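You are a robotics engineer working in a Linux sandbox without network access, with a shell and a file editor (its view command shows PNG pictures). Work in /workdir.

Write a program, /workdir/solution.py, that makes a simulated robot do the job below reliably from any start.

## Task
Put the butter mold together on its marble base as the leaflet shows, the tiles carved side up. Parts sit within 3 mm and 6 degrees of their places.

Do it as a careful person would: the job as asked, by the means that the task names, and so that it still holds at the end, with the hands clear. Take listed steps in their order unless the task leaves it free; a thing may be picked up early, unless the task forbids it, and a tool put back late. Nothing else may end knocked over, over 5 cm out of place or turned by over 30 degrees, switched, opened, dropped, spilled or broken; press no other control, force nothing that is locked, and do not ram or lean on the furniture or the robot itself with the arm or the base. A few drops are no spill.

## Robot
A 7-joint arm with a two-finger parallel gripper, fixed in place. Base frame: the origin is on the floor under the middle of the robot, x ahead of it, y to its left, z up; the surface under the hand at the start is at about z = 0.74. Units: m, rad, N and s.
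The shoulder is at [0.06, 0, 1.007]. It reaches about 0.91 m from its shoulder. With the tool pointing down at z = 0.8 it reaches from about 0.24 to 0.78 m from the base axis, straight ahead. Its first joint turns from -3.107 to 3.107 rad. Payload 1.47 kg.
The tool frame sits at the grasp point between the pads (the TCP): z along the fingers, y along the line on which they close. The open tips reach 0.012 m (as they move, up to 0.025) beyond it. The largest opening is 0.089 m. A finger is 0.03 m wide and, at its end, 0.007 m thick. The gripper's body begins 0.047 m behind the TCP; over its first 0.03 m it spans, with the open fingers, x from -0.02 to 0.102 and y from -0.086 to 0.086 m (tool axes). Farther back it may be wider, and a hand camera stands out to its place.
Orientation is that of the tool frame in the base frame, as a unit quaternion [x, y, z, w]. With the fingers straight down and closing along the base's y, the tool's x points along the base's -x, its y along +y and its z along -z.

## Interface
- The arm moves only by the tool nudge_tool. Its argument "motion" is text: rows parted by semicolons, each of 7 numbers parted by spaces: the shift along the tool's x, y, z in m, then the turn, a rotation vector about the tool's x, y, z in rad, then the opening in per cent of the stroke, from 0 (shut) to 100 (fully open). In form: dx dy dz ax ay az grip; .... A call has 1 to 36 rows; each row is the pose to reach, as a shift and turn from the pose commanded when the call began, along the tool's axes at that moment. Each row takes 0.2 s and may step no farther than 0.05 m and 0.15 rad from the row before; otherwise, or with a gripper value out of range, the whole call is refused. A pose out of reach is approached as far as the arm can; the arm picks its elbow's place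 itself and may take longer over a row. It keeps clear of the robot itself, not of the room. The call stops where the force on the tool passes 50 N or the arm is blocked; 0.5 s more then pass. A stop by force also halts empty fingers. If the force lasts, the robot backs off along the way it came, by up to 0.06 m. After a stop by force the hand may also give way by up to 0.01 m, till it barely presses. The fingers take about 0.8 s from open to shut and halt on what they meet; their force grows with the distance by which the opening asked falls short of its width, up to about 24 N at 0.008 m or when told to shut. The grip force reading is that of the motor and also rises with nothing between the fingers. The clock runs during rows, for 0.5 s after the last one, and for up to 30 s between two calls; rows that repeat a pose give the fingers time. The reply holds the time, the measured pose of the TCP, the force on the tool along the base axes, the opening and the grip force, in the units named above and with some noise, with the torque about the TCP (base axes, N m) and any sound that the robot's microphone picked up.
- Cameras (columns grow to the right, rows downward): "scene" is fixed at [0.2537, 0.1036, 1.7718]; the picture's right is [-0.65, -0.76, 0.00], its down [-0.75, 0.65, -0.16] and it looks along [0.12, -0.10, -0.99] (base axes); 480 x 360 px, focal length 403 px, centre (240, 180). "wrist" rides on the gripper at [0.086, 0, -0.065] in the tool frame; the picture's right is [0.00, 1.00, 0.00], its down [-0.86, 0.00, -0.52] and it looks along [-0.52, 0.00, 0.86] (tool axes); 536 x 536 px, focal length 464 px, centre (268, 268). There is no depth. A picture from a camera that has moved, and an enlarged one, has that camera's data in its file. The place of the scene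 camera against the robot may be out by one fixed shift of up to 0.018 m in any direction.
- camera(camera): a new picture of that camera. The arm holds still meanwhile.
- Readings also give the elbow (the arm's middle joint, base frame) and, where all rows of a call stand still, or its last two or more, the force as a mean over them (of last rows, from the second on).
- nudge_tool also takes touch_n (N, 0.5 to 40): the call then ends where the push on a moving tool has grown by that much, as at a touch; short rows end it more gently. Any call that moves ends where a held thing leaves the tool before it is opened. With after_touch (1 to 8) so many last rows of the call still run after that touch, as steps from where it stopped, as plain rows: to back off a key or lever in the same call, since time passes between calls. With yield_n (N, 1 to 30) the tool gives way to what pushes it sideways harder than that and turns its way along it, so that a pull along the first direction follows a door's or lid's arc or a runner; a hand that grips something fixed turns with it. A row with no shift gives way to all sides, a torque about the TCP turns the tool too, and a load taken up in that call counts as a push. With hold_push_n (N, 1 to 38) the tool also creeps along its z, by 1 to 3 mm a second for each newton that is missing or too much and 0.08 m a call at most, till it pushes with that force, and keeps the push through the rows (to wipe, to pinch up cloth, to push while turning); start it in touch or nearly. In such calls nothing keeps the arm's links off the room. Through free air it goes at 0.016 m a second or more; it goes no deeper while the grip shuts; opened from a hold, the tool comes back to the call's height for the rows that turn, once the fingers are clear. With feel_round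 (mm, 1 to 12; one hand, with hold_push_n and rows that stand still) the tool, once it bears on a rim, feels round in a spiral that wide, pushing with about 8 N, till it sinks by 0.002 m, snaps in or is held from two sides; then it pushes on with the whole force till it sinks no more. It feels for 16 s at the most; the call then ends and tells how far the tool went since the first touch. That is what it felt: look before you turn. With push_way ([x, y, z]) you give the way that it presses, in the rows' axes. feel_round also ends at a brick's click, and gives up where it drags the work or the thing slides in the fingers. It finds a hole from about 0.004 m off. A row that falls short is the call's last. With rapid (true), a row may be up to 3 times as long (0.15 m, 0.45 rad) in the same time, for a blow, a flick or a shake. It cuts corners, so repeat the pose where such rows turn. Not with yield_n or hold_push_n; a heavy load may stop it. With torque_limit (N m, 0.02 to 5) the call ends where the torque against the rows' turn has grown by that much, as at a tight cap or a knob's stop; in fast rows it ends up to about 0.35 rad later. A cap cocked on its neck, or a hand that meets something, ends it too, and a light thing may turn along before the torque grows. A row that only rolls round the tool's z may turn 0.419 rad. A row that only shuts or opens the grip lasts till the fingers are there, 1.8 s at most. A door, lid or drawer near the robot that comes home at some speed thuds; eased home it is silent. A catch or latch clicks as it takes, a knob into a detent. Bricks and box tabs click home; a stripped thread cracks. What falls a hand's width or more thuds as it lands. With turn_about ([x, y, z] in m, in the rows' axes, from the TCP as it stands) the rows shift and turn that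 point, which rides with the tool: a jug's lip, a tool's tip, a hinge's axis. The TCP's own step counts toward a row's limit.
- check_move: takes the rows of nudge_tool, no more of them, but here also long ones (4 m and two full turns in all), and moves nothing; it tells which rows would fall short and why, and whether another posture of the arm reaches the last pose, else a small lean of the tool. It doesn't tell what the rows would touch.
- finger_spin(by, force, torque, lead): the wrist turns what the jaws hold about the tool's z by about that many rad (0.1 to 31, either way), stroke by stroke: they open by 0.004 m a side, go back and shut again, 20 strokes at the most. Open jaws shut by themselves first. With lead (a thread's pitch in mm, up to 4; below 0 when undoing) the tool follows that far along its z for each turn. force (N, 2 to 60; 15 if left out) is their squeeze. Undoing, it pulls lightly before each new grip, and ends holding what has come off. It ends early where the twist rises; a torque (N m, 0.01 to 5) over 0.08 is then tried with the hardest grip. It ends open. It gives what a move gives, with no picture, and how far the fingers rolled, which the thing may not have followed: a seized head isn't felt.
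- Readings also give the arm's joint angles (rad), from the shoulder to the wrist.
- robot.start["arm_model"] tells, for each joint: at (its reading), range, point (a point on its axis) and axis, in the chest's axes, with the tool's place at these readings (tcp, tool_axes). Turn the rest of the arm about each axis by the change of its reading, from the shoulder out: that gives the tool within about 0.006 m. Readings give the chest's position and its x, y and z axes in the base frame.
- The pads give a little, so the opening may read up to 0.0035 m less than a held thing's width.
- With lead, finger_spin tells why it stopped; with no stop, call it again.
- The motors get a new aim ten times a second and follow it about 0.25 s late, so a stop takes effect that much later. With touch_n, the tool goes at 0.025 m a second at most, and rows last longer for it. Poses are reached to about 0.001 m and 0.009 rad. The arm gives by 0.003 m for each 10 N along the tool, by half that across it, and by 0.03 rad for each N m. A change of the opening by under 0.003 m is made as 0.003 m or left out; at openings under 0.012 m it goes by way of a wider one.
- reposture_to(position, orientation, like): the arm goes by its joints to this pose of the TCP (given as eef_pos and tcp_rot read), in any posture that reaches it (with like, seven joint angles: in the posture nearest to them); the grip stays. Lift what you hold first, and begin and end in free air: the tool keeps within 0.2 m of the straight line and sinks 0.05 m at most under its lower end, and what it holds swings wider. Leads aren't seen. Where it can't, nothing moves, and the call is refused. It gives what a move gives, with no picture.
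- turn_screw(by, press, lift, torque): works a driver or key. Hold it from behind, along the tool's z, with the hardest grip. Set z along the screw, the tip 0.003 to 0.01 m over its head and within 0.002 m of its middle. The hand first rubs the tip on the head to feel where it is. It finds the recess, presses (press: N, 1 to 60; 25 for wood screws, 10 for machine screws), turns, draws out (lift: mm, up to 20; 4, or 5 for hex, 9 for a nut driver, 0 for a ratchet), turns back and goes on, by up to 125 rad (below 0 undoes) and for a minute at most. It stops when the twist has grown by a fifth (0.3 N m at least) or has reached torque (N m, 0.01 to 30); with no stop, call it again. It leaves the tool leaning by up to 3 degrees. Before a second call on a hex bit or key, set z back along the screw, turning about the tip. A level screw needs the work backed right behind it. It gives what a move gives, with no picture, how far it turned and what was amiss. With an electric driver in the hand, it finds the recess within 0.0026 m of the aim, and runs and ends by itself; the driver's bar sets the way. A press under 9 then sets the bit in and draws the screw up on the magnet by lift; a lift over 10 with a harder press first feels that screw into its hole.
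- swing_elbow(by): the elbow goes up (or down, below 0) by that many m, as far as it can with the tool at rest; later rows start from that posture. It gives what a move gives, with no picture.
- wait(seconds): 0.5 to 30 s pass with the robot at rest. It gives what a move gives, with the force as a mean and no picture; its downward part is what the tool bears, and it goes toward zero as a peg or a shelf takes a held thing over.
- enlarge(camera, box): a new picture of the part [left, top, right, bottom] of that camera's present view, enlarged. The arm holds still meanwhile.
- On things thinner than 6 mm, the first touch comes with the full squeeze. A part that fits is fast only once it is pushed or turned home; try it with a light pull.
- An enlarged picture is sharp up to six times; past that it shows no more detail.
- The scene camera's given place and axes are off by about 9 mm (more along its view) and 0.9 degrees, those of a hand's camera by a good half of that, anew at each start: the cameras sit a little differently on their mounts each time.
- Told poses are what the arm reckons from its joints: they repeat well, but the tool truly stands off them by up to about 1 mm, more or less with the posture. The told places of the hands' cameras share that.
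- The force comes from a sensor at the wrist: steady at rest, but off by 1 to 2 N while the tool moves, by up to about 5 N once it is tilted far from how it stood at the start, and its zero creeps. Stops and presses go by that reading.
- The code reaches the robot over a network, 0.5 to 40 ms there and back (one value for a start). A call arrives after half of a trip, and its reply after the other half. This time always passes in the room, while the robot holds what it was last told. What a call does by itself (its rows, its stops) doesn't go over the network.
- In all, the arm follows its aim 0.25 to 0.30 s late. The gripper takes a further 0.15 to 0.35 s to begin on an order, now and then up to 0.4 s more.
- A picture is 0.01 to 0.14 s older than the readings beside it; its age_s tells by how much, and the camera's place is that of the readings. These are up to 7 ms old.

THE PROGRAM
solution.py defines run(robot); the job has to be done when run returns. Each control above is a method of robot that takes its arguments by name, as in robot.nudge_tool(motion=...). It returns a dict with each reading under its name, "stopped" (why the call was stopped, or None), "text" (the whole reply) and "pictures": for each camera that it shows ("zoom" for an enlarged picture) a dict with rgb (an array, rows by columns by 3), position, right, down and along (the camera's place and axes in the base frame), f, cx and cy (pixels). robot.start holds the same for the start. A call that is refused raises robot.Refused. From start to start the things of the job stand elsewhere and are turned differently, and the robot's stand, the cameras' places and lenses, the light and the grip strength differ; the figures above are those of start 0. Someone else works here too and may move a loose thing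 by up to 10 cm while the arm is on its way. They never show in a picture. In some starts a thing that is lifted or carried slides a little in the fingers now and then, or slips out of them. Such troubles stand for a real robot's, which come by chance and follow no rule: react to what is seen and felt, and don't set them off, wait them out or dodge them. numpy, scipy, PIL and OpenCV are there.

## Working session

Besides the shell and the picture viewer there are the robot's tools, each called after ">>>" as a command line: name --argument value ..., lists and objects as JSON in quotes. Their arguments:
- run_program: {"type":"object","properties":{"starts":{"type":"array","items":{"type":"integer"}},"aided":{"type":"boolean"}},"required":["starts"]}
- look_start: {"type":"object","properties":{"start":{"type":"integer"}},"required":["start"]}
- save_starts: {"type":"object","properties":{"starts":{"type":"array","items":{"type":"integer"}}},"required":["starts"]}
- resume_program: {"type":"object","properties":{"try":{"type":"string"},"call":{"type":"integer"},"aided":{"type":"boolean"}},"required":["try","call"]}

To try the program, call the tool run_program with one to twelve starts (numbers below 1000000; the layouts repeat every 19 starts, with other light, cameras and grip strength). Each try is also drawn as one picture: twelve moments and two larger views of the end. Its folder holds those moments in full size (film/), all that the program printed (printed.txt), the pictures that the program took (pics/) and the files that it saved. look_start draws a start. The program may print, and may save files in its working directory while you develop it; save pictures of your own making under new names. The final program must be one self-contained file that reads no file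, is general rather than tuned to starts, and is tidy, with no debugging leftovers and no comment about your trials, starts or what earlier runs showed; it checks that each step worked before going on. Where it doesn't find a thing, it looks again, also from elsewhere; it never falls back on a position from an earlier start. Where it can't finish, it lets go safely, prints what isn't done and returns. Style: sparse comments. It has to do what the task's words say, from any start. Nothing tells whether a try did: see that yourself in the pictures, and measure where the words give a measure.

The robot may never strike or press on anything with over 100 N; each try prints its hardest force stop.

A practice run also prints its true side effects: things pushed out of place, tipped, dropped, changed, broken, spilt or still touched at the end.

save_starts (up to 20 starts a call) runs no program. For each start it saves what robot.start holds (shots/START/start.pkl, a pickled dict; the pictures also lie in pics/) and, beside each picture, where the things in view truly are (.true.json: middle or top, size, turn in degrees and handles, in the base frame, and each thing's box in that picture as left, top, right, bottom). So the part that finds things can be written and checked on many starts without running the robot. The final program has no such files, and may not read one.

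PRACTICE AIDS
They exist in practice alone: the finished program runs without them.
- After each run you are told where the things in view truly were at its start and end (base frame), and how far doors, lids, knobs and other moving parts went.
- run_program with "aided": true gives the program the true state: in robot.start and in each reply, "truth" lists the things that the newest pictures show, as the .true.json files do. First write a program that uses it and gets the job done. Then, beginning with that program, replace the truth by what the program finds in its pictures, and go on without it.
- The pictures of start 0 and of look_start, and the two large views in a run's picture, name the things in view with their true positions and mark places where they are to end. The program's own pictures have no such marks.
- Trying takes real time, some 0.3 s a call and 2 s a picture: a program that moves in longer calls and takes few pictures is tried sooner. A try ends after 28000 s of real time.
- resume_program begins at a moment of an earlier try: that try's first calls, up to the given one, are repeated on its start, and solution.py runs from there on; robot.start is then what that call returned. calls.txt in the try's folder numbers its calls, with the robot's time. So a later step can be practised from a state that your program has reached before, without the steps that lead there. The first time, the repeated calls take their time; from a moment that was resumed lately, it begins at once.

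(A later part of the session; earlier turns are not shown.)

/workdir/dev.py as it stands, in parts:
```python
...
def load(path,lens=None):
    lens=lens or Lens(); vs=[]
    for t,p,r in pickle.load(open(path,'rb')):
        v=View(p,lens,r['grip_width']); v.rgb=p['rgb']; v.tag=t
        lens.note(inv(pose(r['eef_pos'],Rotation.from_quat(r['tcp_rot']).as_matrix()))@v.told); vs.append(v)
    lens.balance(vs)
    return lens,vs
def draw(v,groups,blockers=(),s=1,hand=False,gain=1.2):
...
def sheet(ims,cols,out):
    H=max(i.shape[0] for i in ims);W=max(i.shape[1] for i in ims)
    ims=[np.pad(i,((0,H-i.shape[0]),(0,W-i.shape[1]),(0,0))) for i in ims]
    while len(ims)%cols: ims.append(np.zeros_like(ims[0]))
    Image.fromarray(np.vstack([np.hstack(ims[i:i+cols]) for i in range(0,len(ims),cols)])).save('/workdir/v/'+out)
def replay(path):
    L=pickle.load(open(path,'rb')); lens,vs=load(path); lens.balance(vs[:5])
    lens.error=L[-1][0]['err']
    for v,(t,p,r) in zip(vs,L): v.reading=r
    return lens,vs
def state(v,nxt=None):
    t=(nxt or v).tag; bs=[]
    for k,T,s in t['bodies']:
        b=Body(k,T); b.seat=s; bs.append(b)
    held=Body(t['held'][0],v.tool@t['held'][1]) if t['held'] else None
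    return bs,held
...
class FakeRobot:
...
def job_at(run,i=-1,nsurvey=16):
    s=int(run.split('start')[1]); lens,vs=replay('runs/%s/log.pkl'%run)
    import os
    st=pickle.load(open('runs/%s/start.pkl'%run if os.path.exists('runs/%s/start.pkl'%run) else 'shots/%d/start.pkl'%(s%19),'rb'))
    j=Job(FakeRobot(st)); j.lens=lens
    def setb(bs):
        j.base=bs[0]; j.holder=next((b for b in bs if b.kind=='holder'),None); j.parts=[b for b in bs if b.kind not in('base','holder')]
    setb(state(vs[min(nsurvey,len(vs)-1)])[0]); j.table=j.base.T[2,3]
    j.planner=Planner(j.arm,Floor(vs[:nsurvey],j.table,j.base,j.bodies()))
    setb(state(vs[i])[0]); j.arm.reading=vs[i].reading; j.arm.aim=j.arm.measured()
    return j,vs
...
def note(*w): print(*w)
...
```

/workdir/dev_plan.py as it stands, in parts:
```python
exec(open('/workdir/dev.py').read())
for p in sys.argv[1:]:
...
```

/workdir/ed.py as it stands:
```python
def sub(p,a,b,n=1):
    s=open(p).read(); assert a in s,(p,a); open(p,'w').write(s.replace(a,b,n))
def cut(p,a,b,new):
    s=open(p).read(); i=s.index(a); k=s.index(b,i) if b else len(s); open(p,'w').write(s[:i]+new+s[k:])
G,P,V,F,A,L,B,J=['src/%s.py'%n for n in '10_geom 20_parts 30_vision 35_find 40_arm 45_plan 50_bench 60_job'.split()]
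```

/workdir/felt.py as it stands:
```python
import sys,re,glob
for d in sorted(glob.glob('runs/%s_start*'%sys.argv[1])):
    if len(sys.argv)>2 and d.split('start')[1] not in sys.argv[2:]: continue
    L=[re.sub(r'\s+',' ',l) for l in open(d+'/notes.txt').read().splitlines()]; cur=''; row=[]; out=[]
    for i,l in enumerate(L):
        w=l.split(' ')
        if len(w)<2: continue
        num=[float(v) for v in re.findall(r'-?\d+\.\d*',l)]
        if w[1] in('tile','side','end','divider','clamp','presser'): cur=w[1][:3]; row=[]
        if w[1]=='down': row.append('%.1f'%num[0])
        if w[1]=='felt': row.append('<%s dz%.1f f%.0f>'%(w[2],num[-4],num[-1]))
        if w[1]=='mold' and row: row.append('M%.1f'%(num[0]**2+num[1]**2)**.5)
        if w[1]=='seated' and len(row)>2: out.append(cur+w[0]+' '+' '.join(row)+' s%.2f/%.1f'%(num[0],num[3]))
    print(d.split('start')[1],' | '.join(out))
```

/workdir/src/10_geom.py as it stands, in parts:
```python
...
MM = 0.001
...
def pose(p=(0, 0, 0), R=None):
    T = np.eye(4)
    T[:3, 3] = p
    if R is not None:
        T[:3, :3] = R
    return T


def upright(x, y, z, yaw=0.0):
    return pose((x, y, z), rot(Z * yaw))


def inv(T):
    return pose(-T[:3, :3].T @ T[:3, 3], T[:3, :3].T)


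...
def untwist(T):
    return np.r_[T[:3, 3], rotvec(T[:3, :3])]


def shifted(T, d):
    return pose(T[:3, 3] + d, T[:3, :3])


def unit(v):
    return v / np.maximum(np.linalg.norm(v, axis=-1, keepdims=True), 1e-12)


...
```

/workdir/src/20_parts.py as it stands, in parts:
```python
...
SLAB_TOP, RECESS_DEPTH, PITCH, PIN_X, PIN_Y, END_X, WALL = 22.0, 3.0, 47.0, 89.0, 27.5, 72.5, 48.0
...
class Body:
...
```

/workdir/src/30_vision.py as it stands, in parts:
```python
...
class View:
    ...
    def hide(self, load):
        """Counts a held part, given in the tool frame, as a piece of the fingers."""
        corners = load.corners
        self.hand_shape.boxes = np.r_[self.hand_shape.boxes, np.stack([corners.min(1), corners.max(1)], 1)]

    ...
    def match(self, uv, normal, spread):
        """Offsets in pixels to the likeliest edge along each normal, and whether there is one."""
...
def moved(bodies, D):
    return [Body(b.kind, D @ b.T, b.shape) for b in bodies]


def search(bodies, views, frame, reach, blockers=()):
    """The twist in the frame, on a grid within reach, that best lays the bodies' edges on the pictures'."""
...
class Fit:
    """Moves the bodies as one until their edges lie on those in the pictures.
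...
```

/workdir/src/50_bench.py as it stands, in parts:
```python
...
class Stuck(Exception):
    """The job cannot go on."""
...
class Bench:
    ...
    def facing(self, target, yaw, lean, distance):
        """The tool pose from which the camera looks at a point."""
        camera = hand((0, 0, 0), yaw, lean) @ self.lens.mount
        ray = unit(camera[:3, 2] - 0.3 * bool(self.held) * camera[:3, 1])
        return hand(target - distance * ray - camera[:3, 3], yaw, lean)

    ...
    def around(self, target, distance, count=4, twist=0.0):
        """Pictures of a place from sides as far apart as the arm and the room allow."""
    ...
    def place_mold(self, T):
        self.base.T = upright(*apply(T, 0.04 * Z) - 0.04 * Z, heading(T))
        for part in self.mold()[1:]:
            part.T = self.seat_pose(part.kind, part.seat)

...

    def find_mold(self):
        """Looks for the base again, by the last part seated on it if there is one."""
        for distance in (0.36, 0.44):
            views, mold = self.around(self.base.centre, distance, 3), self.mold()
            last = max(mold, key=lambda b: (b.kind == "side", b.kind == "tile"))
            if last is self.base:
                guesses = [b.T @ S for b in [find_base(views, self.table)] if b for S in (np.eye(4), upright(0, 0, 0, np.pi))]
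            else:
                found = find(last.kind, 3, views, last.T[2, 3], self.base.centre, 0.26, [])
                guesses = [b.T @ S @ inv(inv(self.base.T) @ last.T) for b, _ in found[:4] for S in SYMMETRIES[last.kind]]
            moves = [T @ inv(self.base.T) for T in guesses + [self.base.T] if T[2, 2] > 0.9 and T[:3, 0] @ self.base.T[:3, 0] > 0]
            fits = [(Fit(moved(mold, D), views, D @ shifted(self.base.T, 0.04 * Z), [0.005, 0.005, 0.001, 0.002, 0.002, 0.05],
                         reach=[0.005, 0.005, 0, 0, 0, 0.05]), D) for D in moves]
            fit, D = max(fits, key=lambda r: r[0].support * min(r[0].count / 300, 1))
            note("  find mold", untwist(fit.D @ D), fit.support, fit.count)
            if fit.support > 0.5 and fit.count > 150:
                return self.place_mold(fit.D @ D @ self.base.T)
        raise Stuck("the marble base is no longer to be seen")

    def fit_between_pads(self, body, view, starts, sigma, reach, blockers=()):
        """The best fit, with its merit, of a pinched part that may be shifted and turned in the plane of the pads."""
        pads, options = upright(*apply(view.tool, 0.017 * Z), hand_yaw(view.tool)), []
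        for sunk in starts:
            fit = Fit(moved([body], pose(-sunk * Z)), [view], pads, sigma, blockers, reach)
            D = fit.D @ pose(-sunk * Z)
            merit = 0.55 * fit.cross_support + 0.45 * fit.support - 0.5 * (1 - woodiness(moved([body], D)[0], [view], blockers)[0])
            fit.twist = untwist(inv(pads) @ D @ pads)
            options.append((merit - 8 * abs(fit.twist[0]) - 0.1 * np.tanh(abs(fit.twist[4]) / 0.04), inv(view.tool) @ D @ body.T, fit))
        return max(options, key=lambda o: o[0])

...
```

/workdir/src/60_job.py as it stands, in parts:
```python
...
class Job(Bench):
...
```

>>> run_program --starts '[87,88,89,90,91,92,93,94]'

```text
start 87: the program ran to its end; ended at 1799 s after 696 calls; force stops 0; side effects: none; picture: runs/022_start87/film.png
truly, at the start (base frame, m): marble mold base middle [0.438, 0.38, 0.758], turned -42.0 degrees; carved tile middle [0.259, 0.661, 0.748], turned -48.0 degrees; carved tile middle [0.488, 0.511, 0.748], turned 85.0 degrees; carved tile middle [0.331, 0.236, 0.748], turned 27.0 degrees; grooved side middle [0.362, 0.568, 0.764], turned 50.0 degrees; grooved side middle [0.196, 0.459, 0.764], turned 140.0 degrees; end board middle [0.605, 0.249, 0.769], turned -45.0 degrees; end board middle [0.633, 0.221, 0.769], turned -45.0 degrees; thin divider middle [0.662, 0.192, 0.769], turned -45.0 degrees; thin divider middle [0.69, 0.164, 0.769], turned -45.0 degrees; pinned clamp middle [0.582, 0.447, 0.755], turned 159.0 degrees; pinned clamp middle [0.468, 0.155, 0.755], turned 152.0 degrees; triple presser middle [0.571, 0.11, 0.769], turned 114.0 degrees
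truly, at the end (base frame, m): marble mold base middle [0.438, 0.381, 0.758], turned -42.0 degrees; carved tile middle [0.403, 0.412, 0.767], turned 47.0 degrees; carved tile middle [0.438, 0.381, 0.767], turned 48.0 degrees; carved tile middle [0.472, 0.349, 0.767], turned 47.0 degrees; grooved side middle [0.174, 0.577, 0.747], turned -30.0 degrees; grooved side middle [0.129, 0.5, 0.764], turned -30.0 degrees; end board middle [0.605, 0.249, 0.769], turned -45.0 degrees; end board middle [0.633, 0.221, 0.769], turned -45.0 degrees; thin divider middle [0.662, 0.192, 0.769], turned -45.0 degrees; thin divider middle [0.69, 0.164, 0.769], turned -45.0 degrees; pinned clamp middle [0.582, 0.447, 0.755], turned 159.0 degrees; pinned clamp middle [0.468, 0.155, 0.755], turned 152.0 degrees; triple presser middle [0.571, 0.11, 0.769], turned 114.0 degrees; thyme box middle [0.067, 0.71, 0.749], turned -140.0 degrees; red mailer right inner wall middle [-0.034, 0.749, 0.741], turned to 0.0 degrees (shut 90.0, open 0.0); red mailer right outer wall middle [-0.082, 0.797, 0.741], turned to -0.0 degrees (shut 90.0, open 0.0)
truly, parts that move: red mailer right inner wall turns from 90 (shut) to 0 (open) degrees: 0 at the start, 0 to 0 on the way, 0 at the end; red mailer right wall top turns from 90 (shut) to 0 (open) degrees: 0 at the start, 0 to 0 on the way, 0 at the end; red mailer right outer wall turns from 90 (shut) to 0 (open) degrees: -0 at the start, -0 to -0 on the way, -0 at the end
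Not finished, because a grooved side would not go in. Still to be placed: 2 x grooved side, 2 x end board, 2 x thin divider, 2 x pinned clamp, 1 x triple presser.

start 88: the program ran to its end; ended at 1105 s after 505 calls; force stops 0; side effects: none; picture: runs/022_start88/film.png
truly, at the start (base frame, m): marble mold base middle [0.407, 0.451, 0.758], turned -117.0 degrees; carved tile middle [0.248, 0.502, 0.748], turned 130.0 degrees; carved tile middle [0.344, 0.654, 0.748], turned 169.0 degrees; carved tile middle [0.294, 0.775, 0.748], turned -51.0 degrees; grooved side middle [0.269, 0.318, 0.764], turned 122.0 degrees; grooved side middle [0.107, 0.543, 0.764], turned 167.0 degrees; end board middle [0.557, 0.338, 0.769], turned -53.0 degrees; end board middle [0.581, 0.306, 0.769], turned -53.0 degrees; thin divider middle [0.605, 0.274, 0.769], turned -53.0 degrees; thin divider middle [0.629, 0.242, 0.769], turned -53.0 degrees; pinned clamp middle [0.608, 0.415, 0.755], turned -9.0 degrees; pinned clamp middle [0.614, 0.172, 0.758], turned 140.0 degrees; triple presser middle [0.448, 0.185, 0.769], turned 21.0 degrees; slotted holder middle [0.617, 0.258, 0.748], turned -53.0 degrees
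truly, at the end (base frame, m): marble mold base middle [0.407, 0.451, 0.758], turned -117.0 degrees; carved tile middle [0.386, 0.409, 0.767], turned 153.0 degrees; carved tile middle [0.407, 0.451, 0.767], turned -117.0 degrees; carved tile middle [0.429, 0.493, 0.767], turned -27.0 degrees; grooved side middle [0.432, 0.438, 0.786], turned -118.0 degrees; grooved side middle [0.383, 0.464, 0.786], turned 63.0 degrees; end board middle [0.441, 0.515, 0.786], turned 63.0 degrees; end board middle [0.374, 0.387, 0.786], turned 63.0 degrees; thin divider middle [0.418, 0.472, 0.786], turned 63.0 degrees; thin divider middle [0.396, 0.431, 0.786], turned 63.0 degrees; pinned clamp middle [0.448, 0.53, 0.807], turned 63.0 degrees; pinned clamp middle [0.366, 0.373, 0.807], turned -118.0 degrees; triple presser middle [0.457, 0.242, 0.769], turned -60.0 degrees; slotted holder middle [0.617, 0.259, 0.748], turned -53.0 degrees; leaflet middle [0.611, 0.626, 0.873], turned -45.0 degrees
Not finished, because the marble base is no longer to be seen. Still to be placed: 1 x triple presser.

start 89: the program ran to its end; ended at 491 s after 253 calls; force stops 0; side effects: none; picture: runs/022_start89/film.png
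truly, at the start (base frame, m): marble mold base middle [0.497, 0.027, 0.758], turned -95.0 degrees; carved tile middle [0.614, 0.14, 0.748], turned 107.0 degrees; carved tile middle [0.425, 0.268, 0.748], turned 19.0 degrees; carved tile middle [0.576, 0.234, 0.748], turned 133.0 degrees; grooved side middle [0.312, 0.232, 0.764], turned 70.0 degrees; grooved side middle [0.319, 0.024, 0.764], turned 107.0 degrees; end board middle [0.481, -0.165, 0.769], turned -94.0 degrees; end board middle [0.478, -0.205, 0.769], turned -94.0 degrees; thin divider middle [0.476, -0.245, 0.769], turned -94.0 degrees; thin divider middle [0.473, -0.285, 0.769], turned -94.0 degrees; pinned clamp middle [0.372, -0.118, 0.755], turned 70.0 degrees; pinned clamp middle [0.375, -0.383, 0.755], turned -76.0 degrees; triple presser middle [0.353, -0.227, 0.769], turned 96.0 degrees; leaflet middle [0.782, -0.066, 0.873], turned -83.0 degrees; slotted holder middle [0.475, -0.265, 0.748], turned -94.0 degrees
truly, at the end (base frame, m): marble mold base middle [0.497, 0.027, 0.758], turned -95.0 degrees; carved tile middle [0.493, -0.02, 0.767], turned 175.0 degrees; carved tile middle [0.501, 0.074, 0.767], turned -5.0 degrees; carved tile middle [0.496, 0.027, 0.767], turned 175.0 degrees; grooved side middle [0.524, 0.024, 0.786], turned -95.0 degrees; grooved side middle [0.469, 0.029, 0.786], turned 85.0 degrees; end board middle [0.503, 0.099, 0.786], turned -95.0 degrees; end board middle [0.49, -0.045, 0.786], turned -95.0 degrees; thin divider middle [0.499, 0.05, 0.786], turned -95.0 degrees; thin divider middle [0.495, 0.004, 0.786], turned -95.0 degrees; pinned clamp middle [0.504, 0.115, 0.807], turned 85.0 degrees; pinned clamp middle [0.489, -0.062, 0.807], turned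 -95.0 degrees; triple presser middle [0.456, 0.248, 0.769], turned 90.0 degrees; thyme box middle [0.449, 0.505, 0.749], turned 175.0 degrees; red mailer right inner wall middle [0.405, 0.604, 0.741], turned to 0.0 degrees (shut 90.0, open 0.0)
truly, parts that move: red mailer right inner wall turns from 90 (shut) to 0 (open) degrees: 0 at the start, 0 to 0 on the way, 0 at the end
Not finished, because the marble base is no longer to be seen. Still to be placed: 1 x triple presser.

start 90: the program ran to its end; ended at 503 s after 264 calls; force stops 0; side effects: none; picture: runs/022_start90/film.png
truly, at the start (base frame, m): marble mold base middle [0.465, -0.052, 0.758], turned -80.0 degrees; carved tile middle [0.597, -0.129, 0.748], turned -29.0 degrees; carved tile middle [0.584, 0.103, 0.748], turned 84.0 degrees; carved tile middle [0.52, 0.17, 0.748], turned -168.0 degrees; grooved side middle [0.428, 0.215, 0.764], turned 90.0 degrees; grooved side middle [0.327, 0.088, 0.764], turned 82.0 degrees; end board middle [0.508, -0.233, 0.769], turned -95.0 degrees; end board middle [0.504, -0.273, 0.769], turned -95.0 degrees; thin divider middle [0.501, -0.313, 0.769], turned -95.0 degrees; thin divider middle [0.497, -0.352, 0.769], turned -95.0 degrees; pinned clamp middle [0.621, -0.319, 0.755], turned 112.0 degrees; pinned clamp middle [0.709, -0.332, 0.755], turned 157.0 degrees; triple presser middle [0.354, -0.301, 0.769], turned 144.0 degrees; leaflet middle [0.798, -0.038, 0.873], turned -97.0 degrees
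truly, at the end (base frame, m): marble mold base middle [0.465, -0.052, 0.758], turned -80.0 degrees; carved tile middle [0.473, -0.098, 0.767], turned -80.0 degrees; carved tile middle [0.465, -0.052, 0.767], turned 100.0 degrees; carved tile middle [0.458, -0.005, 0.767], turned -81.0 degrees; grooved side middle [0.493, -0.047, 0.786], turned -80.0 degrees; grooved side middle [0.438, -0.056, 0.786], turned 99.0 degrees; end board middle [0.453, 0.02, 0.786], turned -80.0 degrees; end board middle [0.477, -0.123, 0.786], turned -80.0 degrees; thin divider middle [0.47, -0.075, 0.786], turned -81.0 degrees; thin divider middle [0.461, -0.028, 0.786], turned -80.0 degrees; pinned clamp middle [0.493, -0.138, 0.807], turned 100.0 degrees; pinned clamp middle [0.451, 0.036, 0.807], turned -80.0 degrees; triple presser middle [0.496, 0.209, 0.769], turned 60.0 degrees; thyme box middle [0.449, 0.455, 0.749], turned 175.0 degrees; leaflet middle [0.798, -0.038, 0.873], turned -97.0 degrees; red mailer right inner wall middle [0.405, 0.554, 0.741], turned to 0.0 degrees (shut 90.0, open 0.0)
truly, parts that move: red mailer right inner wall turns from 90 (shut) to 0 (open) degrees: 0 at the start, 0 to 0 on the way, 0 at the end; red mailer right back ear turns from 90 (shut) to 0 (open) degrees: 0 at the start, 0 to 0 on the way, 0 at the end
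Not finished, because the marble base is no longer to be seen. Still to be placed: 1 x triple presser.

start 91: the program ran to its end; ended at 546 s after 265 calls; force stops 0; side effects: none; picture: runs/022_start91/film.png
truly, at the start (base frame, m): marble mold base middle [0.322, 0.4, 0.758], turned -49.0 degrees; carved tile middle [0.212, 0.603, 0.748], turned 11.0 degrees; carved tile middle [0.21, 0.304, 0.748], turned -161.0 degrees; carved tile middle [0.275, 0.795, 0.748], turned -9.0 degrees; grooved side middle [0.067, 0.468, 0.764], turned -27.0 degrees; grooved side middle [0.342, 0.579, 0.764], turned -52.0 degrees; end board middle [0.512, 0.292, 0.769], turned -32.0 degrees; end board middle [0.546, 0.271, 0.769], turned -32.0 degrees; thin divider middle [0.58, 0.25, 0.769], turned -32.0 degrees; thin divider middle [0.613, 0.228, 0.769], turned -32.0 degrees; pinned clamp middle [0.507, 0.063, 0.755], turned -127.0 degrees; pinned clamp middle [0.498, 0.191, 0.755], turned -160.0 degrees; triple presser middle [0.417, 0.15, 0.769], turned -23.0 degrees; slotted holder middle [0.597, 0.239, 0.748], turned -32.0 degrees
truly, at the end (base frame, m): marble mold base middle [0.322, 0.4, 0.758], turned -49.0 degrees; carved tile middle [0.291, 0.435, 0.767], turned 131.0 degrees; carved tile middle [0.322, 0.4, 0.767], turned 131.0 degrees; carved tile middle [0.353, 0.365, 0.767], turned -49.0 degrees; grooved side middle [0.301, 0.382, 0.786], turned 131.0 degrees; grooved side middle [0.343, 0.419, 0.786], turned -49.0 degrees; end board middle [0.274, 0.455, 0.786], turned -49.0 degrees; end board middle [0.37, 0.346, 0.786], turned -49.0 degrees; thin divider middle [0.306, 0.417, 0.786], turned -49.0 degrees; thin divider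 middle [0.337, 0.383, 0.786], turned -49.0 degrees; pinned clamp middle [0.507, 0.063, 0.755], turned -127.0 degrees; pinned clamp middle [0.136, 0.461, 0.755], turned -90.0 degrees; triple presser middle [0.417, 0.15, 0.769], turned -23.0 degrees; thyme box middle [-0.039, 0.746, 0.749], turned -140.0 degrees; leaflet middle [0.537, 0.605, 0.873], turned -41.0 degrees
truly, parts that move: red mailer right inner wall turns from 90 (shut) to 0 (open) degrees: 0 at the start, 0 to 0 on the way, 0 at the end
Not finished, because the marble base is no longer to be seen. Still to be placed: 2 x pinned clamp, 1 x triple presser.

start 92: the program ran to its end; ended at 504 s after 252 calls; force stops 0; side effects: none; picture: runs/022_start92/film.png
truly, at the start (base frame, m): marble mold base middle [0.412, 0.45, 0.758], turned -127.0 degrees; carved tile middle [0.259, 0.728, 0.748], turned -151.0 degrees; carved tile middle [0.359, 0.591, 0.748], turned -103.0 degrees; carved tile middle [0.261, 0.532, 0.748], turned -51.0 degrees; grooved side middle [0.185, 0.526, 0.764], turned 139.0 degrees; grooved side middle [0.301, 0.305, 0.764], turned 128.0 degrees; end board middle [0.52, 0.266, 0.769], turned -62.0 degrees; end board middle [0.538, 0.231, 0.769], turned -62.0 degrees; thin divider middle [0.557, 0.196, 0.769], turned -62.0 degrees; thin divider middle [0.576, 0.16, 0.769], turned -62.0 degrees; pinned clamp middle [0.661, 0.056, 0.755], turned -49.0 degrees; pinned clamp middle [0.677, 0.254, 0.755], turned -106.0 degrees; triple presser middle [0.491, 0.353, 0.769], turned 56.0 degrees; slotted holder middle [0.566, 0.178, 0.748], turned -62.0 degrees
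truly, at the end (base frame, m): marble mold base middle [0.412, 0.45, 0.758], turned -127.0 degrees; carved tile middle [0.412, 0.45, 0.767], turned 143.0 degrees; carved tile middle [0.44, 0.488, 0.767], turned -127.0 degrees; carved tile middle [0.383, 0.413, 0.767], turned -37.0 degrees; grooved side middle [0.39, 0.467, 0.786], turned 53.0 degrees; grooved side middle [0.434, 0.434, 0.786], turned -127.0 degrees; end board middle [0.455, 0.508, 0.786], turned 53.0 degrees; end board middle [0.369, 0.392, 0.786], turned 53.0 degrees; thin divider middle [0.426, 0.469, 0.786], turned 53.0 degrees; thin divider middle [0.398, 0.432, 0.786], turned 54.0 degrees; pinned clamp middle [0.359, 0.379, 0.807], turned -126.0 degrees; pinned clamp middle [0.465, 0.522, 0.807], turned -127.0 degrees; triple presser middle [0.241, 0.539, 0.769], turned -60.0 degrees; thyme box middle [0.031, 0.746, 0.749], turned -140.0 degrees; leaflet middle [0.65, 0.59, 0.873], turned -52.0 degrees
truly, parts that move: red mailer right inner wall turns from 90 (shut) to 0 (open) degrees: 0 at the start, 0 to 0 on the way, 0 at the end
Not finished, because the marble base is no longer to be seen. Still to be placed: 1 x triple presser.

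start 93: the program ran to its end; ended at 450 s after 240 calls; force stops 0; side effects: none; picture: runs/022_start93/film.png
truly, at the start (base frame, m): marble mold base middle [0.333, 0.489, 0.758], turned -48.0 degrees; carved tile middle [0.274, 0.764, 0.748], turned 169.0 degrees; carved tile middle [0.267, 0.403, 0.748], turned 120.0 degrees; carved tile middle [0.371, 0.641, 0.748], turned 140.0 degrees; grooved side middle [0.134, 0.751, 0.764], turned -34.0 degrees; grooved side middle [0.101, 0.519, 0.764], turned 108.0 degrees; end board middle [0.475, 0.318, 0.769], turned -40.0 degrees; end board middle [0.506, 0.292, 0.769], turned -40.0 degrees; thin divider middle [0.536, 0.267, 0.769], turned -40.0 degrees; thin divider middle [0.567, 0.241, 0.769], turned -40.0 degrees; pinned clamp middle [0.453, 0.581, 0.755], turned -128.0 degrees; pinned clamp middle [0.554, 0.455, 0.755], turned 35.0 degrees; triple presser middle [0.375, 0.223, 0.769], turned 76.0 degrees; slotted holder middle [0.552, 0.254, 0.748], turned -40.0 degrees
truly, at the end (base frame, m): marble mold base middle [0.333, 0.489, 0.758], turned -48.0 degrees; grooved side middle [0.354, 0.507, 0.786], turned -48.0 degrees; grooved side middle [0.313, 0.47, 0.786], turned 132.0 degrees; end board middle [0.284, 0.542, 0.786], turned -48.0 degrees; end board middle [0.382, 0.435, 0.786], turned -48.0 degrees; thin divider middle [0.349, 0.471, 0.786], turned -48.0 degrees; pinned clamp middle [0.273, 0.555, 0.807], turned 132.0 degrees; pinned clamp middle [0.393, 0.422, 0.807], turned -48.0 degrees; triple presser middle [0.103, 0.589, 0.769], turned -180.0 degrees
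Not finished, because the marble base is no longer to be seen. Still to be placed: 1 x triple presser.

start 94: the program ran to its end; ended at 448 s after 234 calls; force stops 0; side effects: none; picture: runs/022_start94/film.png
truly, at the start (base frame, m): marble mold base middle [0.311, 0.38, 0.758], turned -46.0 degrees; carved tile middle [0.377, 0.575, 0.748], turned -136.0 degrees; carved tile middle [0.351, 0.649, 0.748], turned -71.0 degrees; carved tile middle [0.435, 0.455, 0.748], turned 67.0 degrees; grooved side middle [0.168, 0.712, 0.764], turned 123.0 degrees; grooved side middle [0.117, 0.576, 0.764], turned -37.0 degrees; end board middle [0.567, 0.388, 0.769], turned -32.0 degrees; end board middle [0.601, 0.368, 0.769], turned -32.0 degrees; thin divider middle [0.635, 0.347, 0.769], turned -32.0 degrees; thin divider middle [0.669, 0.326, 0.769], turned -32.0 degrees; pinned clamp middle [0.51, 0.264, 0.755], turned 144.0 degrees; pinned clamp middle [0.444, 0.215, 0.755], turned -84.0 degrees; triple presser middle [0.581, 0.149, 0.769], turned -166.0 degrees
truly, at the end (base frame, m): marble mold base middle [0.311, 0.38, 0.758], turned -46.0 degrees; grooved side middle [0.331, 0.399, 0.786], turned -46.0 degrees; grooved side middle [0.291, 0.361, 0.786], turned 133.0 degrees; end board middle [0.261, 0.433, 0.786], turned -46.0 degrees; end board middle [0.361, 0.328, 0.786], turned -46.0 degrees; thin divider middle [0.295, 0.397, 0.786], turned -46.0 degrees; thin divider middle [0.327, 0.363, 0.786], turned -46.0 degrees; pinned clamp middle [0.25, 0.445, 0.807], turned 134.0 degrees; pinned clamp middle [0.372, 0.316, 0.807], turned -46.0 degrees; triple presser middle [0.311, 0.381, 0.804], turned -46.0 degrees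; leaflet middle [0.622, 0.641, 0.873], turned -49.0 degrees; slotted holder middle [0.651, 0.336, 0.748], turned -32.0 degrees
```

```bash
cd /workdir; python3 felt.py 022 | cut -c1-700; grep -h "SHAKEN\|AFTER\|find mold" runs/022_start{88,89,90,91,92,93,94}/notes.txt | cut -c1-110; sed -n '/ side \[/,$p' runs/022_start87/notes.txt | head -70 | cut -c1-140
```

```text
87 
88 end[62] 47.0 <1.2 dz-0.5 f5> 0.4 s0.97/-2.5 | div[73] 46.6 <1.2 dz-21.9 f0> 11.0 <2.2 dz-10.8 f3> 0.2 s1.00/-0.1 | div[126] 48.3 <1.2 dz-0.2 f6> 48.3 <2.2 dz-0.1 f6> 48.3 <None dz-0.8 f8> 47.9 M4.5 9.2 <1.2 dz-10.5 f5> -1.3 s0.91/-1.5
89 
90 til[21] 2.8 <1.2 dz-0.2 f6> 2.6 <2.2 dz0.0 f5> 2.6 s0.79/1.5 | til[26] 3.0 <1.2 dz-2.2 f5> 0.8 s0.92/0.7
91 div[81] 48.7 <1.2 dz-44.0 f-0> 1.1 s0.97/0.4
92 div[66] 46.6 <1.2 dz-26.9 f1> 11.0 <2.2 dz-10.4 f4> 0.6 s0.77/-0.1
93 
94 til[26] 3.2 <1.2 dz-2.2 f3> 1.0 s0.90/-0.8 | end[54] 46.8 <1.2 dz-43.8 f-0> 0.4 s0.92/-0.1 | div[66] 13.0 <1.2 dz-11.0 f4> 1.8 s0.78/0.2
[38]   SHAKEN [ 50.6 -57.1   0.    0.    0.  -42.7]
[42]   find mold [-0.1 -0.   0.   0.  -0.   0. ] 0.9083386378103119 1571
[44]   AFTER [ 0.1  0.3  0.7  0.   0.  -3. ]
[75]   SHAKEN [  3.1  85.9   0.    0.    0.  -33.5]
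[79]   find mold [ 0. -0. -0. -0.  0.  0.] 0.06368136813681369 4444
[82]   find mold [ 0.1 -0.   0.  -0.  -0.   0. ] 0.5325342465753424 4088
[84]   AFTER [47.   0.1  0.3  0.   0.  -1.1]
[118]   SHAKEN [-75.6  -4.4   0.    0.    0.    4.6]
[122]   find mold [ 0.  0.  0.  0.  0. -0.] 0.8127758420441348 4305
[125]   AFTER [-46.8  -0.1  -0.2   0.    0.    1.2]
[138]   SHAKEN [ -18.5   47.7    0.     0.     0.  -130.3]
[142]   find mold [ 0.1 -0.  -0.   0.  -0.   0.1] 0.38264963012777403 1487
[145]   find mold [ 0. -0.  0.  0.  0.  0.] 0.09594594594594595 740
[83]   SHAKEN [-45.2  33.5   0.    0.    0.   59.4]
[87]   find mold [ 0.   0.1 -0.   0.  -0.  -0.1] 0.28914879792072773 1539
[90]   find mold [ 0.   0.1 -0.  -0.  -0.  -0.1] 0.3580814717477004 1522
[56]   SHAKEN [-13.4 -55.1   0.    0.    0.   -6.5]
[60]   find mold [-0.1  0.1  0.   0.   0.   0. ] 0.201301048066498 2767
[63]   find mold [-0.1  0.   0.   0.   0.   0. ] 0.8188601036269431 4825
[65]   AFTER [ 0.1  0.3 -0.4  0.   0.   1.7]
[92]   SHAKEN [ -7.7 -83.7   0.    0.    0.  -37.8]
[96]   find mold [ 0.4  0.5  0.  -0.   0.  -0.9] 0.18271604938271604 1620
[99]   find mold [-0.1 -0.  -0.   0.  -0.   0. ] 0.06132075471698113 2120
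[89]   SHAKEN [-44.6   8.    0.    0.    0.  294.7]
[93]   find mold [-0.1  0.2 -0.   0.  -0.  -0.3] 0.37916880451513596 3898
[96]   find mold [-0.  0. -0.  0.  0. -0.] 0.1773789649415693 4792
[86]   SHAKEN [ -11.3  -21.1    0.     0.     0.  -198.8]
[90]   find mold [ 0.6 -0.  -0.   0.   0.   0.9] 0.17891097666378566 2314
[93]   find mold [ 0.7 -0.  -0.   0.  -0.   1.1] 0.2179019846091535 2469
[82]   SHAKEN [-31.2   8.6   0.    0.    0.   72.5]
[86]   find mold [-0.1  0.1 -0.   0.   0.  -0.1] 0.4134802333117304 1543
[89]   find mold [-0.   0.4  0.  -0.   0.  -0.4] 0.22722549359196398 2887
[78]   SHAKEN [-54.4 -82.    0.    0.    0.  207. ]
[82]   find mold [-0.2  0.1  0.   0.   0.  -0.2] 0.8153266331658291 2388
[85]   AFTER [ 0.4  0.   0.5  0.   0.  -2.7]
[15]   found side [196.1 458.3 764.2] up [-0. -0.  1.] 0.96
[15]   found side [361.4 566.3 764.4] up [-0.  0.  1.] 0.96
[15]   found presser [570.3 108.9 769.1] up [-0. -0.  1.] 0.94
[15]   found end [632.9 219.6 769.1] up [ 0. -0.  1.] 0.94
[15]   found end [604.5 247.9 769.1] up [ 0. -0.  1.] 0.88
[15]   found divider [660.9 191.4 769.3] up [ 0. -0.  1.] 0.93
[15]   found divider [689.  163.2 769.6] up [ 0. -0.  1.] 0.92
[15]   found tile [330.8 235.3 748.2] up [-0.  0.  1.] 0.99
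[15]   found tile [487.8 509.7 747.9] up [ 0. -0.  1.] 0.97
[15]   found tile [258.2 659.  748. ] up [ 0. -0.  1.] 0.96
[15]   found clamp [467.1 154.1 755.1] up [-0.  0.  1.] 0.95
[15]   found clamp [581.8 445.9 754.4] up [ 0. -0.  1.] 0.93
[15] tile [487.8 509.7 747.9] seat 1 cost 0.3 lean 0 > -0 +z +z w41 t 50.4
[15]   elbow [ 0.5  0.9  0.7  1.2 -0.6  1.2 -0.3] [ 0.9  0.8  0.   1.1 -0.   1.2 -0.6]
[16]   seen [ 0.2 -0.1  0.6 -0.5  3.2  4.1] 0.97
[17]   pinch 41.1 [-0.3 -0.2  0.1 -0.1  1.  -0.5] 0.87 122
[18]   steer [  0.3   0.3 -54.6] [0.2 0.  0.2]
[19]   steer [0.4 0.4 0.4] [-0.2 -0.   0.1]
[19]   down 0.9 [0.  0.  0.3]
[20]   seated 0.95 140 free [  0.3  -0.    0.9 -14.8  -0.8  -2.7] 0.95
[20] tile [330.8 235.3 748.2] seat 0 cost 0.4 lean -0 > -0 +z +z w41 t 100.2
[21]   seen [ 0.7  0.   0.8  0.   0.1 -3.2] 1.0
[22]   pinch 40.8 [-0.   0.  -0.3 -0.5 -0.3 -0.5] 0.96 122
[23]   steer [  0.2  -0.4 -54.6] [0.3 0.1 0.2]
[24]   steer [-0.1  0.6  1.2] [0.3 0.1 0.2]
[24]   down 0.5 [-0.8 -0.3  0.4]
[25]   seated 0.93 168 free [-0.  -0.2  1.2 -5.9 -3.1 -2.1] 0.95
[25] tile [258.2 659.  748. ] seat 2 cost 0.4 lean 0 > -0 +z +z w41 t 122.8
[26]   seen [ 0.8  0.4  0.6 -0.3  0.5 -4.6] 1.0
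[27]   pinch 40.8 [-0.7 -0.  -0.1 -0.5 -5.  -0.8] 0.75 120
[28]   steer [  1.3  -0.3 -54.4] [ 0.3  0.2 -0.1]
[29]   steer [ 0.  -0.2 -0.6] [ 0.3  0.2 -0.1]
[29]   down 0.7 [-0.2 -0.4  0.5]
[30]   seated 0.95 140 free [ 0.5 -0.1  1.4  7.7 -9.  -0.8] 0.96
[30] side [361.4 566.3 764.4] seat 1 cost 0.0 lean -0 > -0 +z +z w13 t 146.2
[31]   seen [ 0.2  0.4 -0.5 -0.4  0.1 -1.6] 0.99
[32]   pinch 12.9 [-0.1 -0.1 -0.1  0.3  3.5  0.3] 0.69 113
[32]   SHAKEN [-96.3  14.9   0.    0.    0.  204.2]
[32]   elbow [ 1.1  0.4 -0.5  1.8  0.3  1.   1. ] [ 0.6  0.3 -0.   1.8 -0.   1.   1.2]
[33]   mold [ -7.7  -6.3  -0.1   0.1  -0.  -40.2] 0.11 400
[36]   find mold [-0.1  0.2 -0.   0.  -0.  -0.2] 0.6331759946055293 1483
[37]   mold [-0.5 -0.1  0.9 -0.5  0.6  0.4] 0.6 416
[37]   steer [  0.2   0.2 -39.9] [-0.1  0.3  0.1]
[38]   steer [0.6 0.7 0.3] [-0.1  0.2  0. ]
[39]   mold [-0.3 -0.2  0.6 -0.7  1.5 -4.1] 0.6 335
[39]   steer [ 0.7 -0.7  0.7] [-0.1  0.2 -0.2]
[39]   AFTER [47.1  0.3  0.5  0.   0.  -2.9]
[39]   down 13.9 [-0.4  0.   0.8]
[39]   felt 1.2 [ 0.6  0.1 -0.6] [-0.1 -1.6  5.1] 
[39]   down 13.0 [ 0.  -0.6  1. ]
[39]   felt 2.2 [ 0.4  1.4 -0.2] [0.4 0.5 3.2] 
[39]   down 12.2 [ 0.1 -0.1 -0.6]
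[39]   felt None [ 1.4  1.  -4.3] [-1.1  2.1  6. ] 
[39]   down 7.8 [ 0.1 -0.1  0.1]
[40]   hold 0.3 0.31 wide [  0.    0.    1.4  -0.2 110.7  -0.7] 0.66 0.62
[40]   mold [ 0.   0.2  0.3 -1.2  0.3  3.3] 0.52 412
[40]   steer [  3.4  -1.1 -41.7] [-3.6 -4.5  0.1]
[41]   mold [ 0.1 -0.   0.8 -1.3  1.7 -2.2] 0.62 329
[41]   steer [ 0.3 -0.5  1.3] [-0.5  0.  -0. ]
[42]   mold [ 0.  -0.3  0.6 -1.5  1.5  0.5] 0.64 329
[42]   steer [0.3 0.4 0. ] [ 0.1 -0.  -0. ]
[42]   down 13.6 [0.  0.1 0.2]
[42]   felt 1.2 [ 1.3  0.7 -0.5] [ 0.2 -0.5  4.1] 
[42]   down 12.6 [ 0.2  0.  -0.8]
[42]   felt 2.2 [ 1.7  2.  -0.9] [1.3 1.  3.1] 
[42]   down 11.0 [ 0.2 -0.4 -0.5]
[42]   felt None [ 0.4 -0.9 -3.7] [ 3. -5.  9.] 
[42]   down 7.4 [ 0.8 -0.2  0.2]
[43]   hold 0.05 0.18 wide [  0.4  -0.   -3.8  -0.1 109.1  -0.5] 0.54 0.44
[43]   mold [ 0.1  0.  -0.  -1.2  0.4  0.7] 0.63 445
```

```bash
cd /workdir && cat > /tmp/b1.py <<'E'
exec(open('/workdir/dev.py').read())
ims=[]
for run,idx in (('022_start89',(85,86,87,88,89,90)),('022_start92',(88,89,90,91,92,93)),('022_start87',(33,34,35,36,37,38))):
    lens,vs=replay('runs/%s/log.pkl'%run)
    for i in idx:
        v=vs[i]; bs,held=state(v); v.hide(Body(held.kind,v.tag['held'][1]))
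        ims.append(cv2.resize(draw(v,[],hand=True),(268,268),interpolation=cv2.INTER_AREA))
sheet(ims,6,'a.png')
E
python3 /tmp/b1.py
```

```text
(no output)
```

View /workdir/v/a.png

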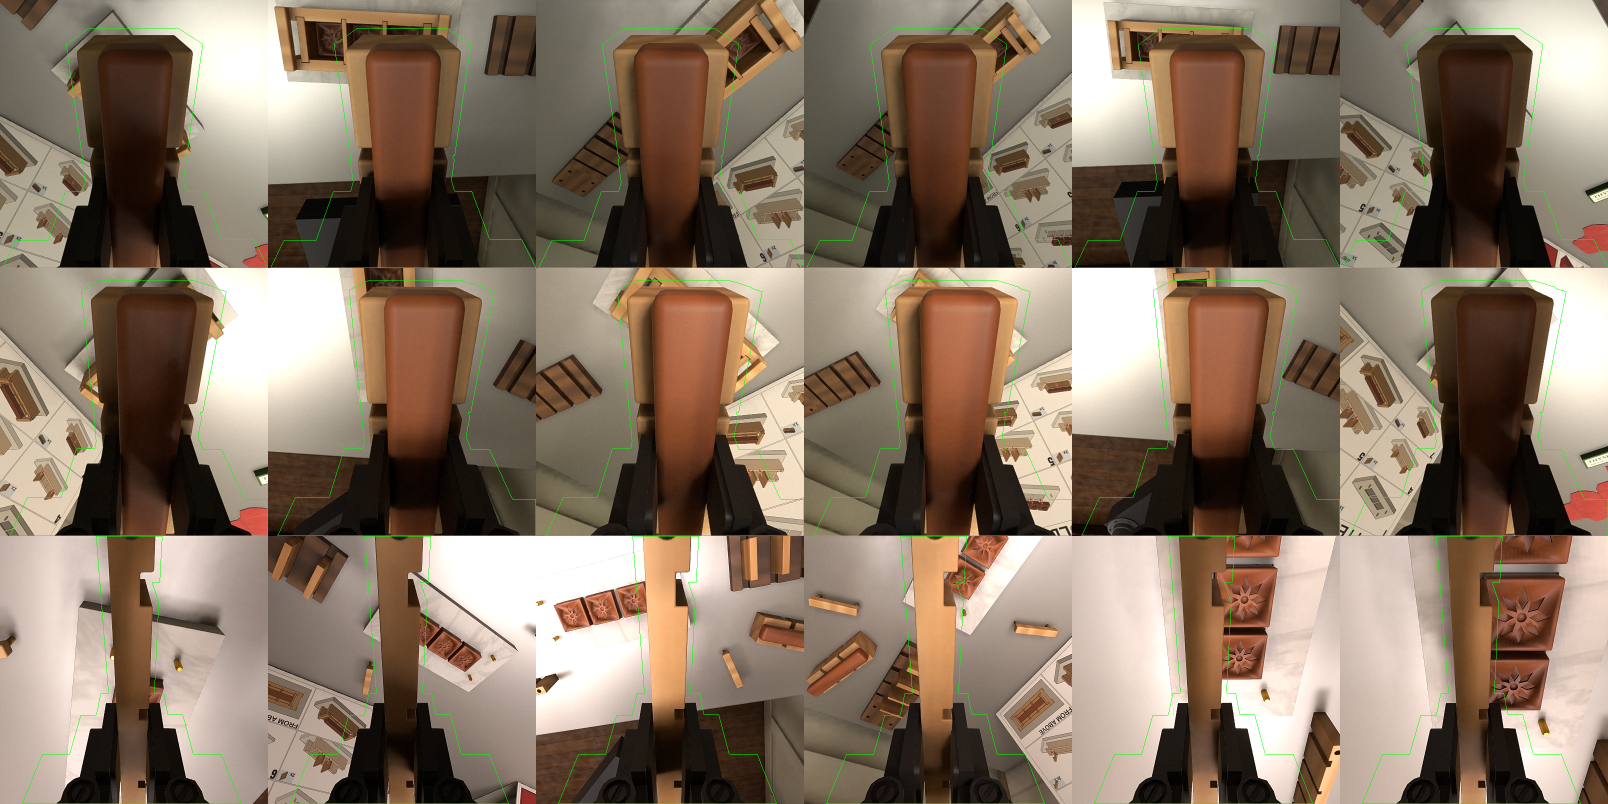

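```bash
cd /workdir && cat > /tmp/e5.py <<'E'
from ed import *
sub(B,'''        """The tool pose from which the camera looks at a point."""''','''        """The tool pose from which the camera looks at a point, past what the hand holds."""''')
sub(B,'ray = unit(camera[:3, 2] - 0.3 * bool(self.held) * camera[:3, 1])','ray = unit(camera[:3, 2] + 0.36 * bool(self.held) * camera[:3, 0])')
cut(B,'''    def find_mold(self):''','''    def fit_between_pads''','''    def find_mold(self):
        """Looks for the base, with all that is seated on it, around the place where it stood."""
        mold, frame, views = self.mold(), shifted(self.base.T, 0.04 * Z), []

        def fitted(T, spreads):
            D = T @ inv(frame)
            fit = Fit(moved(mold, D), views, T, [0.005, 0.005, 0.001, 0.002, 0.002, 0.05], spreads=spreads)
            return (fit.support - 0.3) * np.sqrt(fit.count), fit.D @ T, fit

        for distance in (0.44, 0.36):
            views += self.around(self.base.centre, distance, 4, distance)
            guesses = [frame @ upright(x, y, 0, yaw) for x, y in product((-0.08, 0, 0.08), repeat=2) for yaw in np.linspace(-0.5, 0.5, 5)]
            guesses = [search(moved(mold, T @ inv(frame)), views, T, [0.042, 0.042, 0, 0, 0, 0.13]) @ T for T in guesses] + [frame]
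            guesses = [T for _, T, _ in sorted((fitted(T, (2.5,)) for T in guesses), key=lambda r: -r[0])[:3]]
            # The compartments look alike, so a fit may be out by one of them.
            guesses = [T @ pose(X * i * PITCH * MM) for T in guesses for i in (-1, 0, 1)]
            _, T, fit = max((fitted(T, (3.0, 2.0, 1.4, 1.2)) for T in guesses), key=lambda r: r[0])
            note("  find mold", untwist(inv(frame) @ T) * 1000, round(fit.support, 2), fit.count)
            if fit.support > 0.55 and fit.count > 300:
                return self.place_mold(T @ pose(-0.04 * Z))
        raise Stuck("the marble base is no longer to be seen")

''')
E
python3 /tmp/e5.py; cat > /tmp/b2.py <<'E'
exec(open('/workdir/dev.py').read())
import re
for d in sorted(glob.glob('runs/022_*')+glob.glob('runs/020_*'))[int(sys.argv[1])::2]:
    L=open(d+'/notes.txt').read().splitlines(); lens,vs=replay(d+'/log.pkl'); st=pickle.load(open(d+'/start.pkl','rb'))
    n=0
    for k,l in enumerate(L):
        if 'SHAKEN' not in l: continue
        i=int(re.match(r'\[(\d+)',l).group(1))
        f=[int(re.match(r'\[(\d+)',x).group(1)) for x in L[k+1:k+7] if 'find mold' in x]
        if not f or n>=3 and vs[i+1].tag['held'][0]!='presser': continue
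        n+=1
        j=Job(FakeRobot(st)); j.lens=lens; bs,held=state(vs[i+1]); true=state(vs[i])[0][0].T
        j.base=bs[0]; j.parts=[b for b in bs if b.kind not in('base','holder')]
        sets=[vs[e-2:e+1] for e in f[:2]]
        for s in sets:
            for v in s: v.hide(Body(held.kind,v.tag['held'][1]))
        j.around=lambda *a:(sets.pop(0) if sets else [])
        out=[]; note=lambda *w:out.append('%.2f/%d'%w[2:4]); t=time.time()
        try: j.find_mold(); r=untwist(inv(true)@j.base.T)[[0,1,5]]*1000
        except Stuck: r='STUCK'
        print(d[-11:],i,held.kind,out,r,round(time.time()-t),flush=True)
E
export OMP_NUM_THREADS=1; timeout 560 python3 /tmp/b2.py 0 > /tmp/o0 2>&1 & OMP_NUM_THREADS=1 timeout 560 python3 /tmp/b2.py 1 > /tmp/o1 2>&1; wait; cat /tmp/o0 /tmp/o1
```

```text
020_start57 17 tile ['0.97/1011'] [-0.26  0.02  1.28] 11
020_start57 42 side ['0.93/1534'] [ 0.05 -0.07  5.43] 12
020_start57 62 end ['0.92/3229'] [-0.39  0.1  -0.24] 18
020_start57 105 presser ['0.91/1856'] [-0.08  0.46 -1.5 ] 24
020_start61 17 tile ['0.99/1235'] [-0.11  0.08  1.11] 11
020_start61 31 tile ['0.89/1583'] [ 0.15 -0.31  1.62] 13
020_start61 69 end ['0.87/4160'] [46.94 -0.22 -0.62] 23
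020_start61 139 presser ['0.79/1628'] [-0.19 -0.08 -1.1 ] 29
022_start87 32 side ['0.83/1521'] [ 0.15  0.52 -0.25] 14
022_start89 83 presser ['0.86/1557'] [-0.15 -0.26  0.95] 29
022_start91 89 clamp ['0.67/4174'] [-0.57  0.06 -4.35] 26
022_start93 82 presser ['0.81/1559'] [ 0.11  0.58 -0.36] 30
020_start58 17 tile ['0.99/1124'] [-0.13  0.13  0.11] 11
020_start58 32 tile ['0.93/1531'] [ 0.28 -0.32  0.19] 10
020_start58 47 side ['0.96/1934'] [ 0.44 -0.66  0.26] 14
020_start58 93 presser ['0.91/2134'] [ 0.14  0.24 -0.01] 23
020_start69 17 tile ['0.99/1081'] [ 0.07  0.28 -0.34] 10
020_start69 42 tile ['0.93/1474'] [-0.16  0.14  1.32] 11
020_start69 74 divider ['0.93/3517'] [0.06 0.15 1.57] 22
020_start69 102 presser ['0.96/1036'] [0.39 0.22 0.09] 28
022_start88 38 tile ['0.91/1568'] [-0.13  0.29 -1.97] 15
022_start88 75 divider ['0.81/3724'] [0.41 0.09 0.92] 23
022_start88 118 divider ['0.82/4304'] [-46.     0.11   0.7 ] 25
022_start88 138 presser ['0.84/1480'] [0.75 0.21 0.34] 28
022_start90 56 divider ['0.80/4504'] [0.28 0.45 2.15] 25
022_start90 92 presser ['0.69/2337'] [0.12 0.78 2.45] 29
022_start92 86 presser ['0.80/751'] [-0.42 -0.05 -0.49] 28
022_start94 78 presser ['0.79/2394'] [ 0.34  0.09 -6.04] 27
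```

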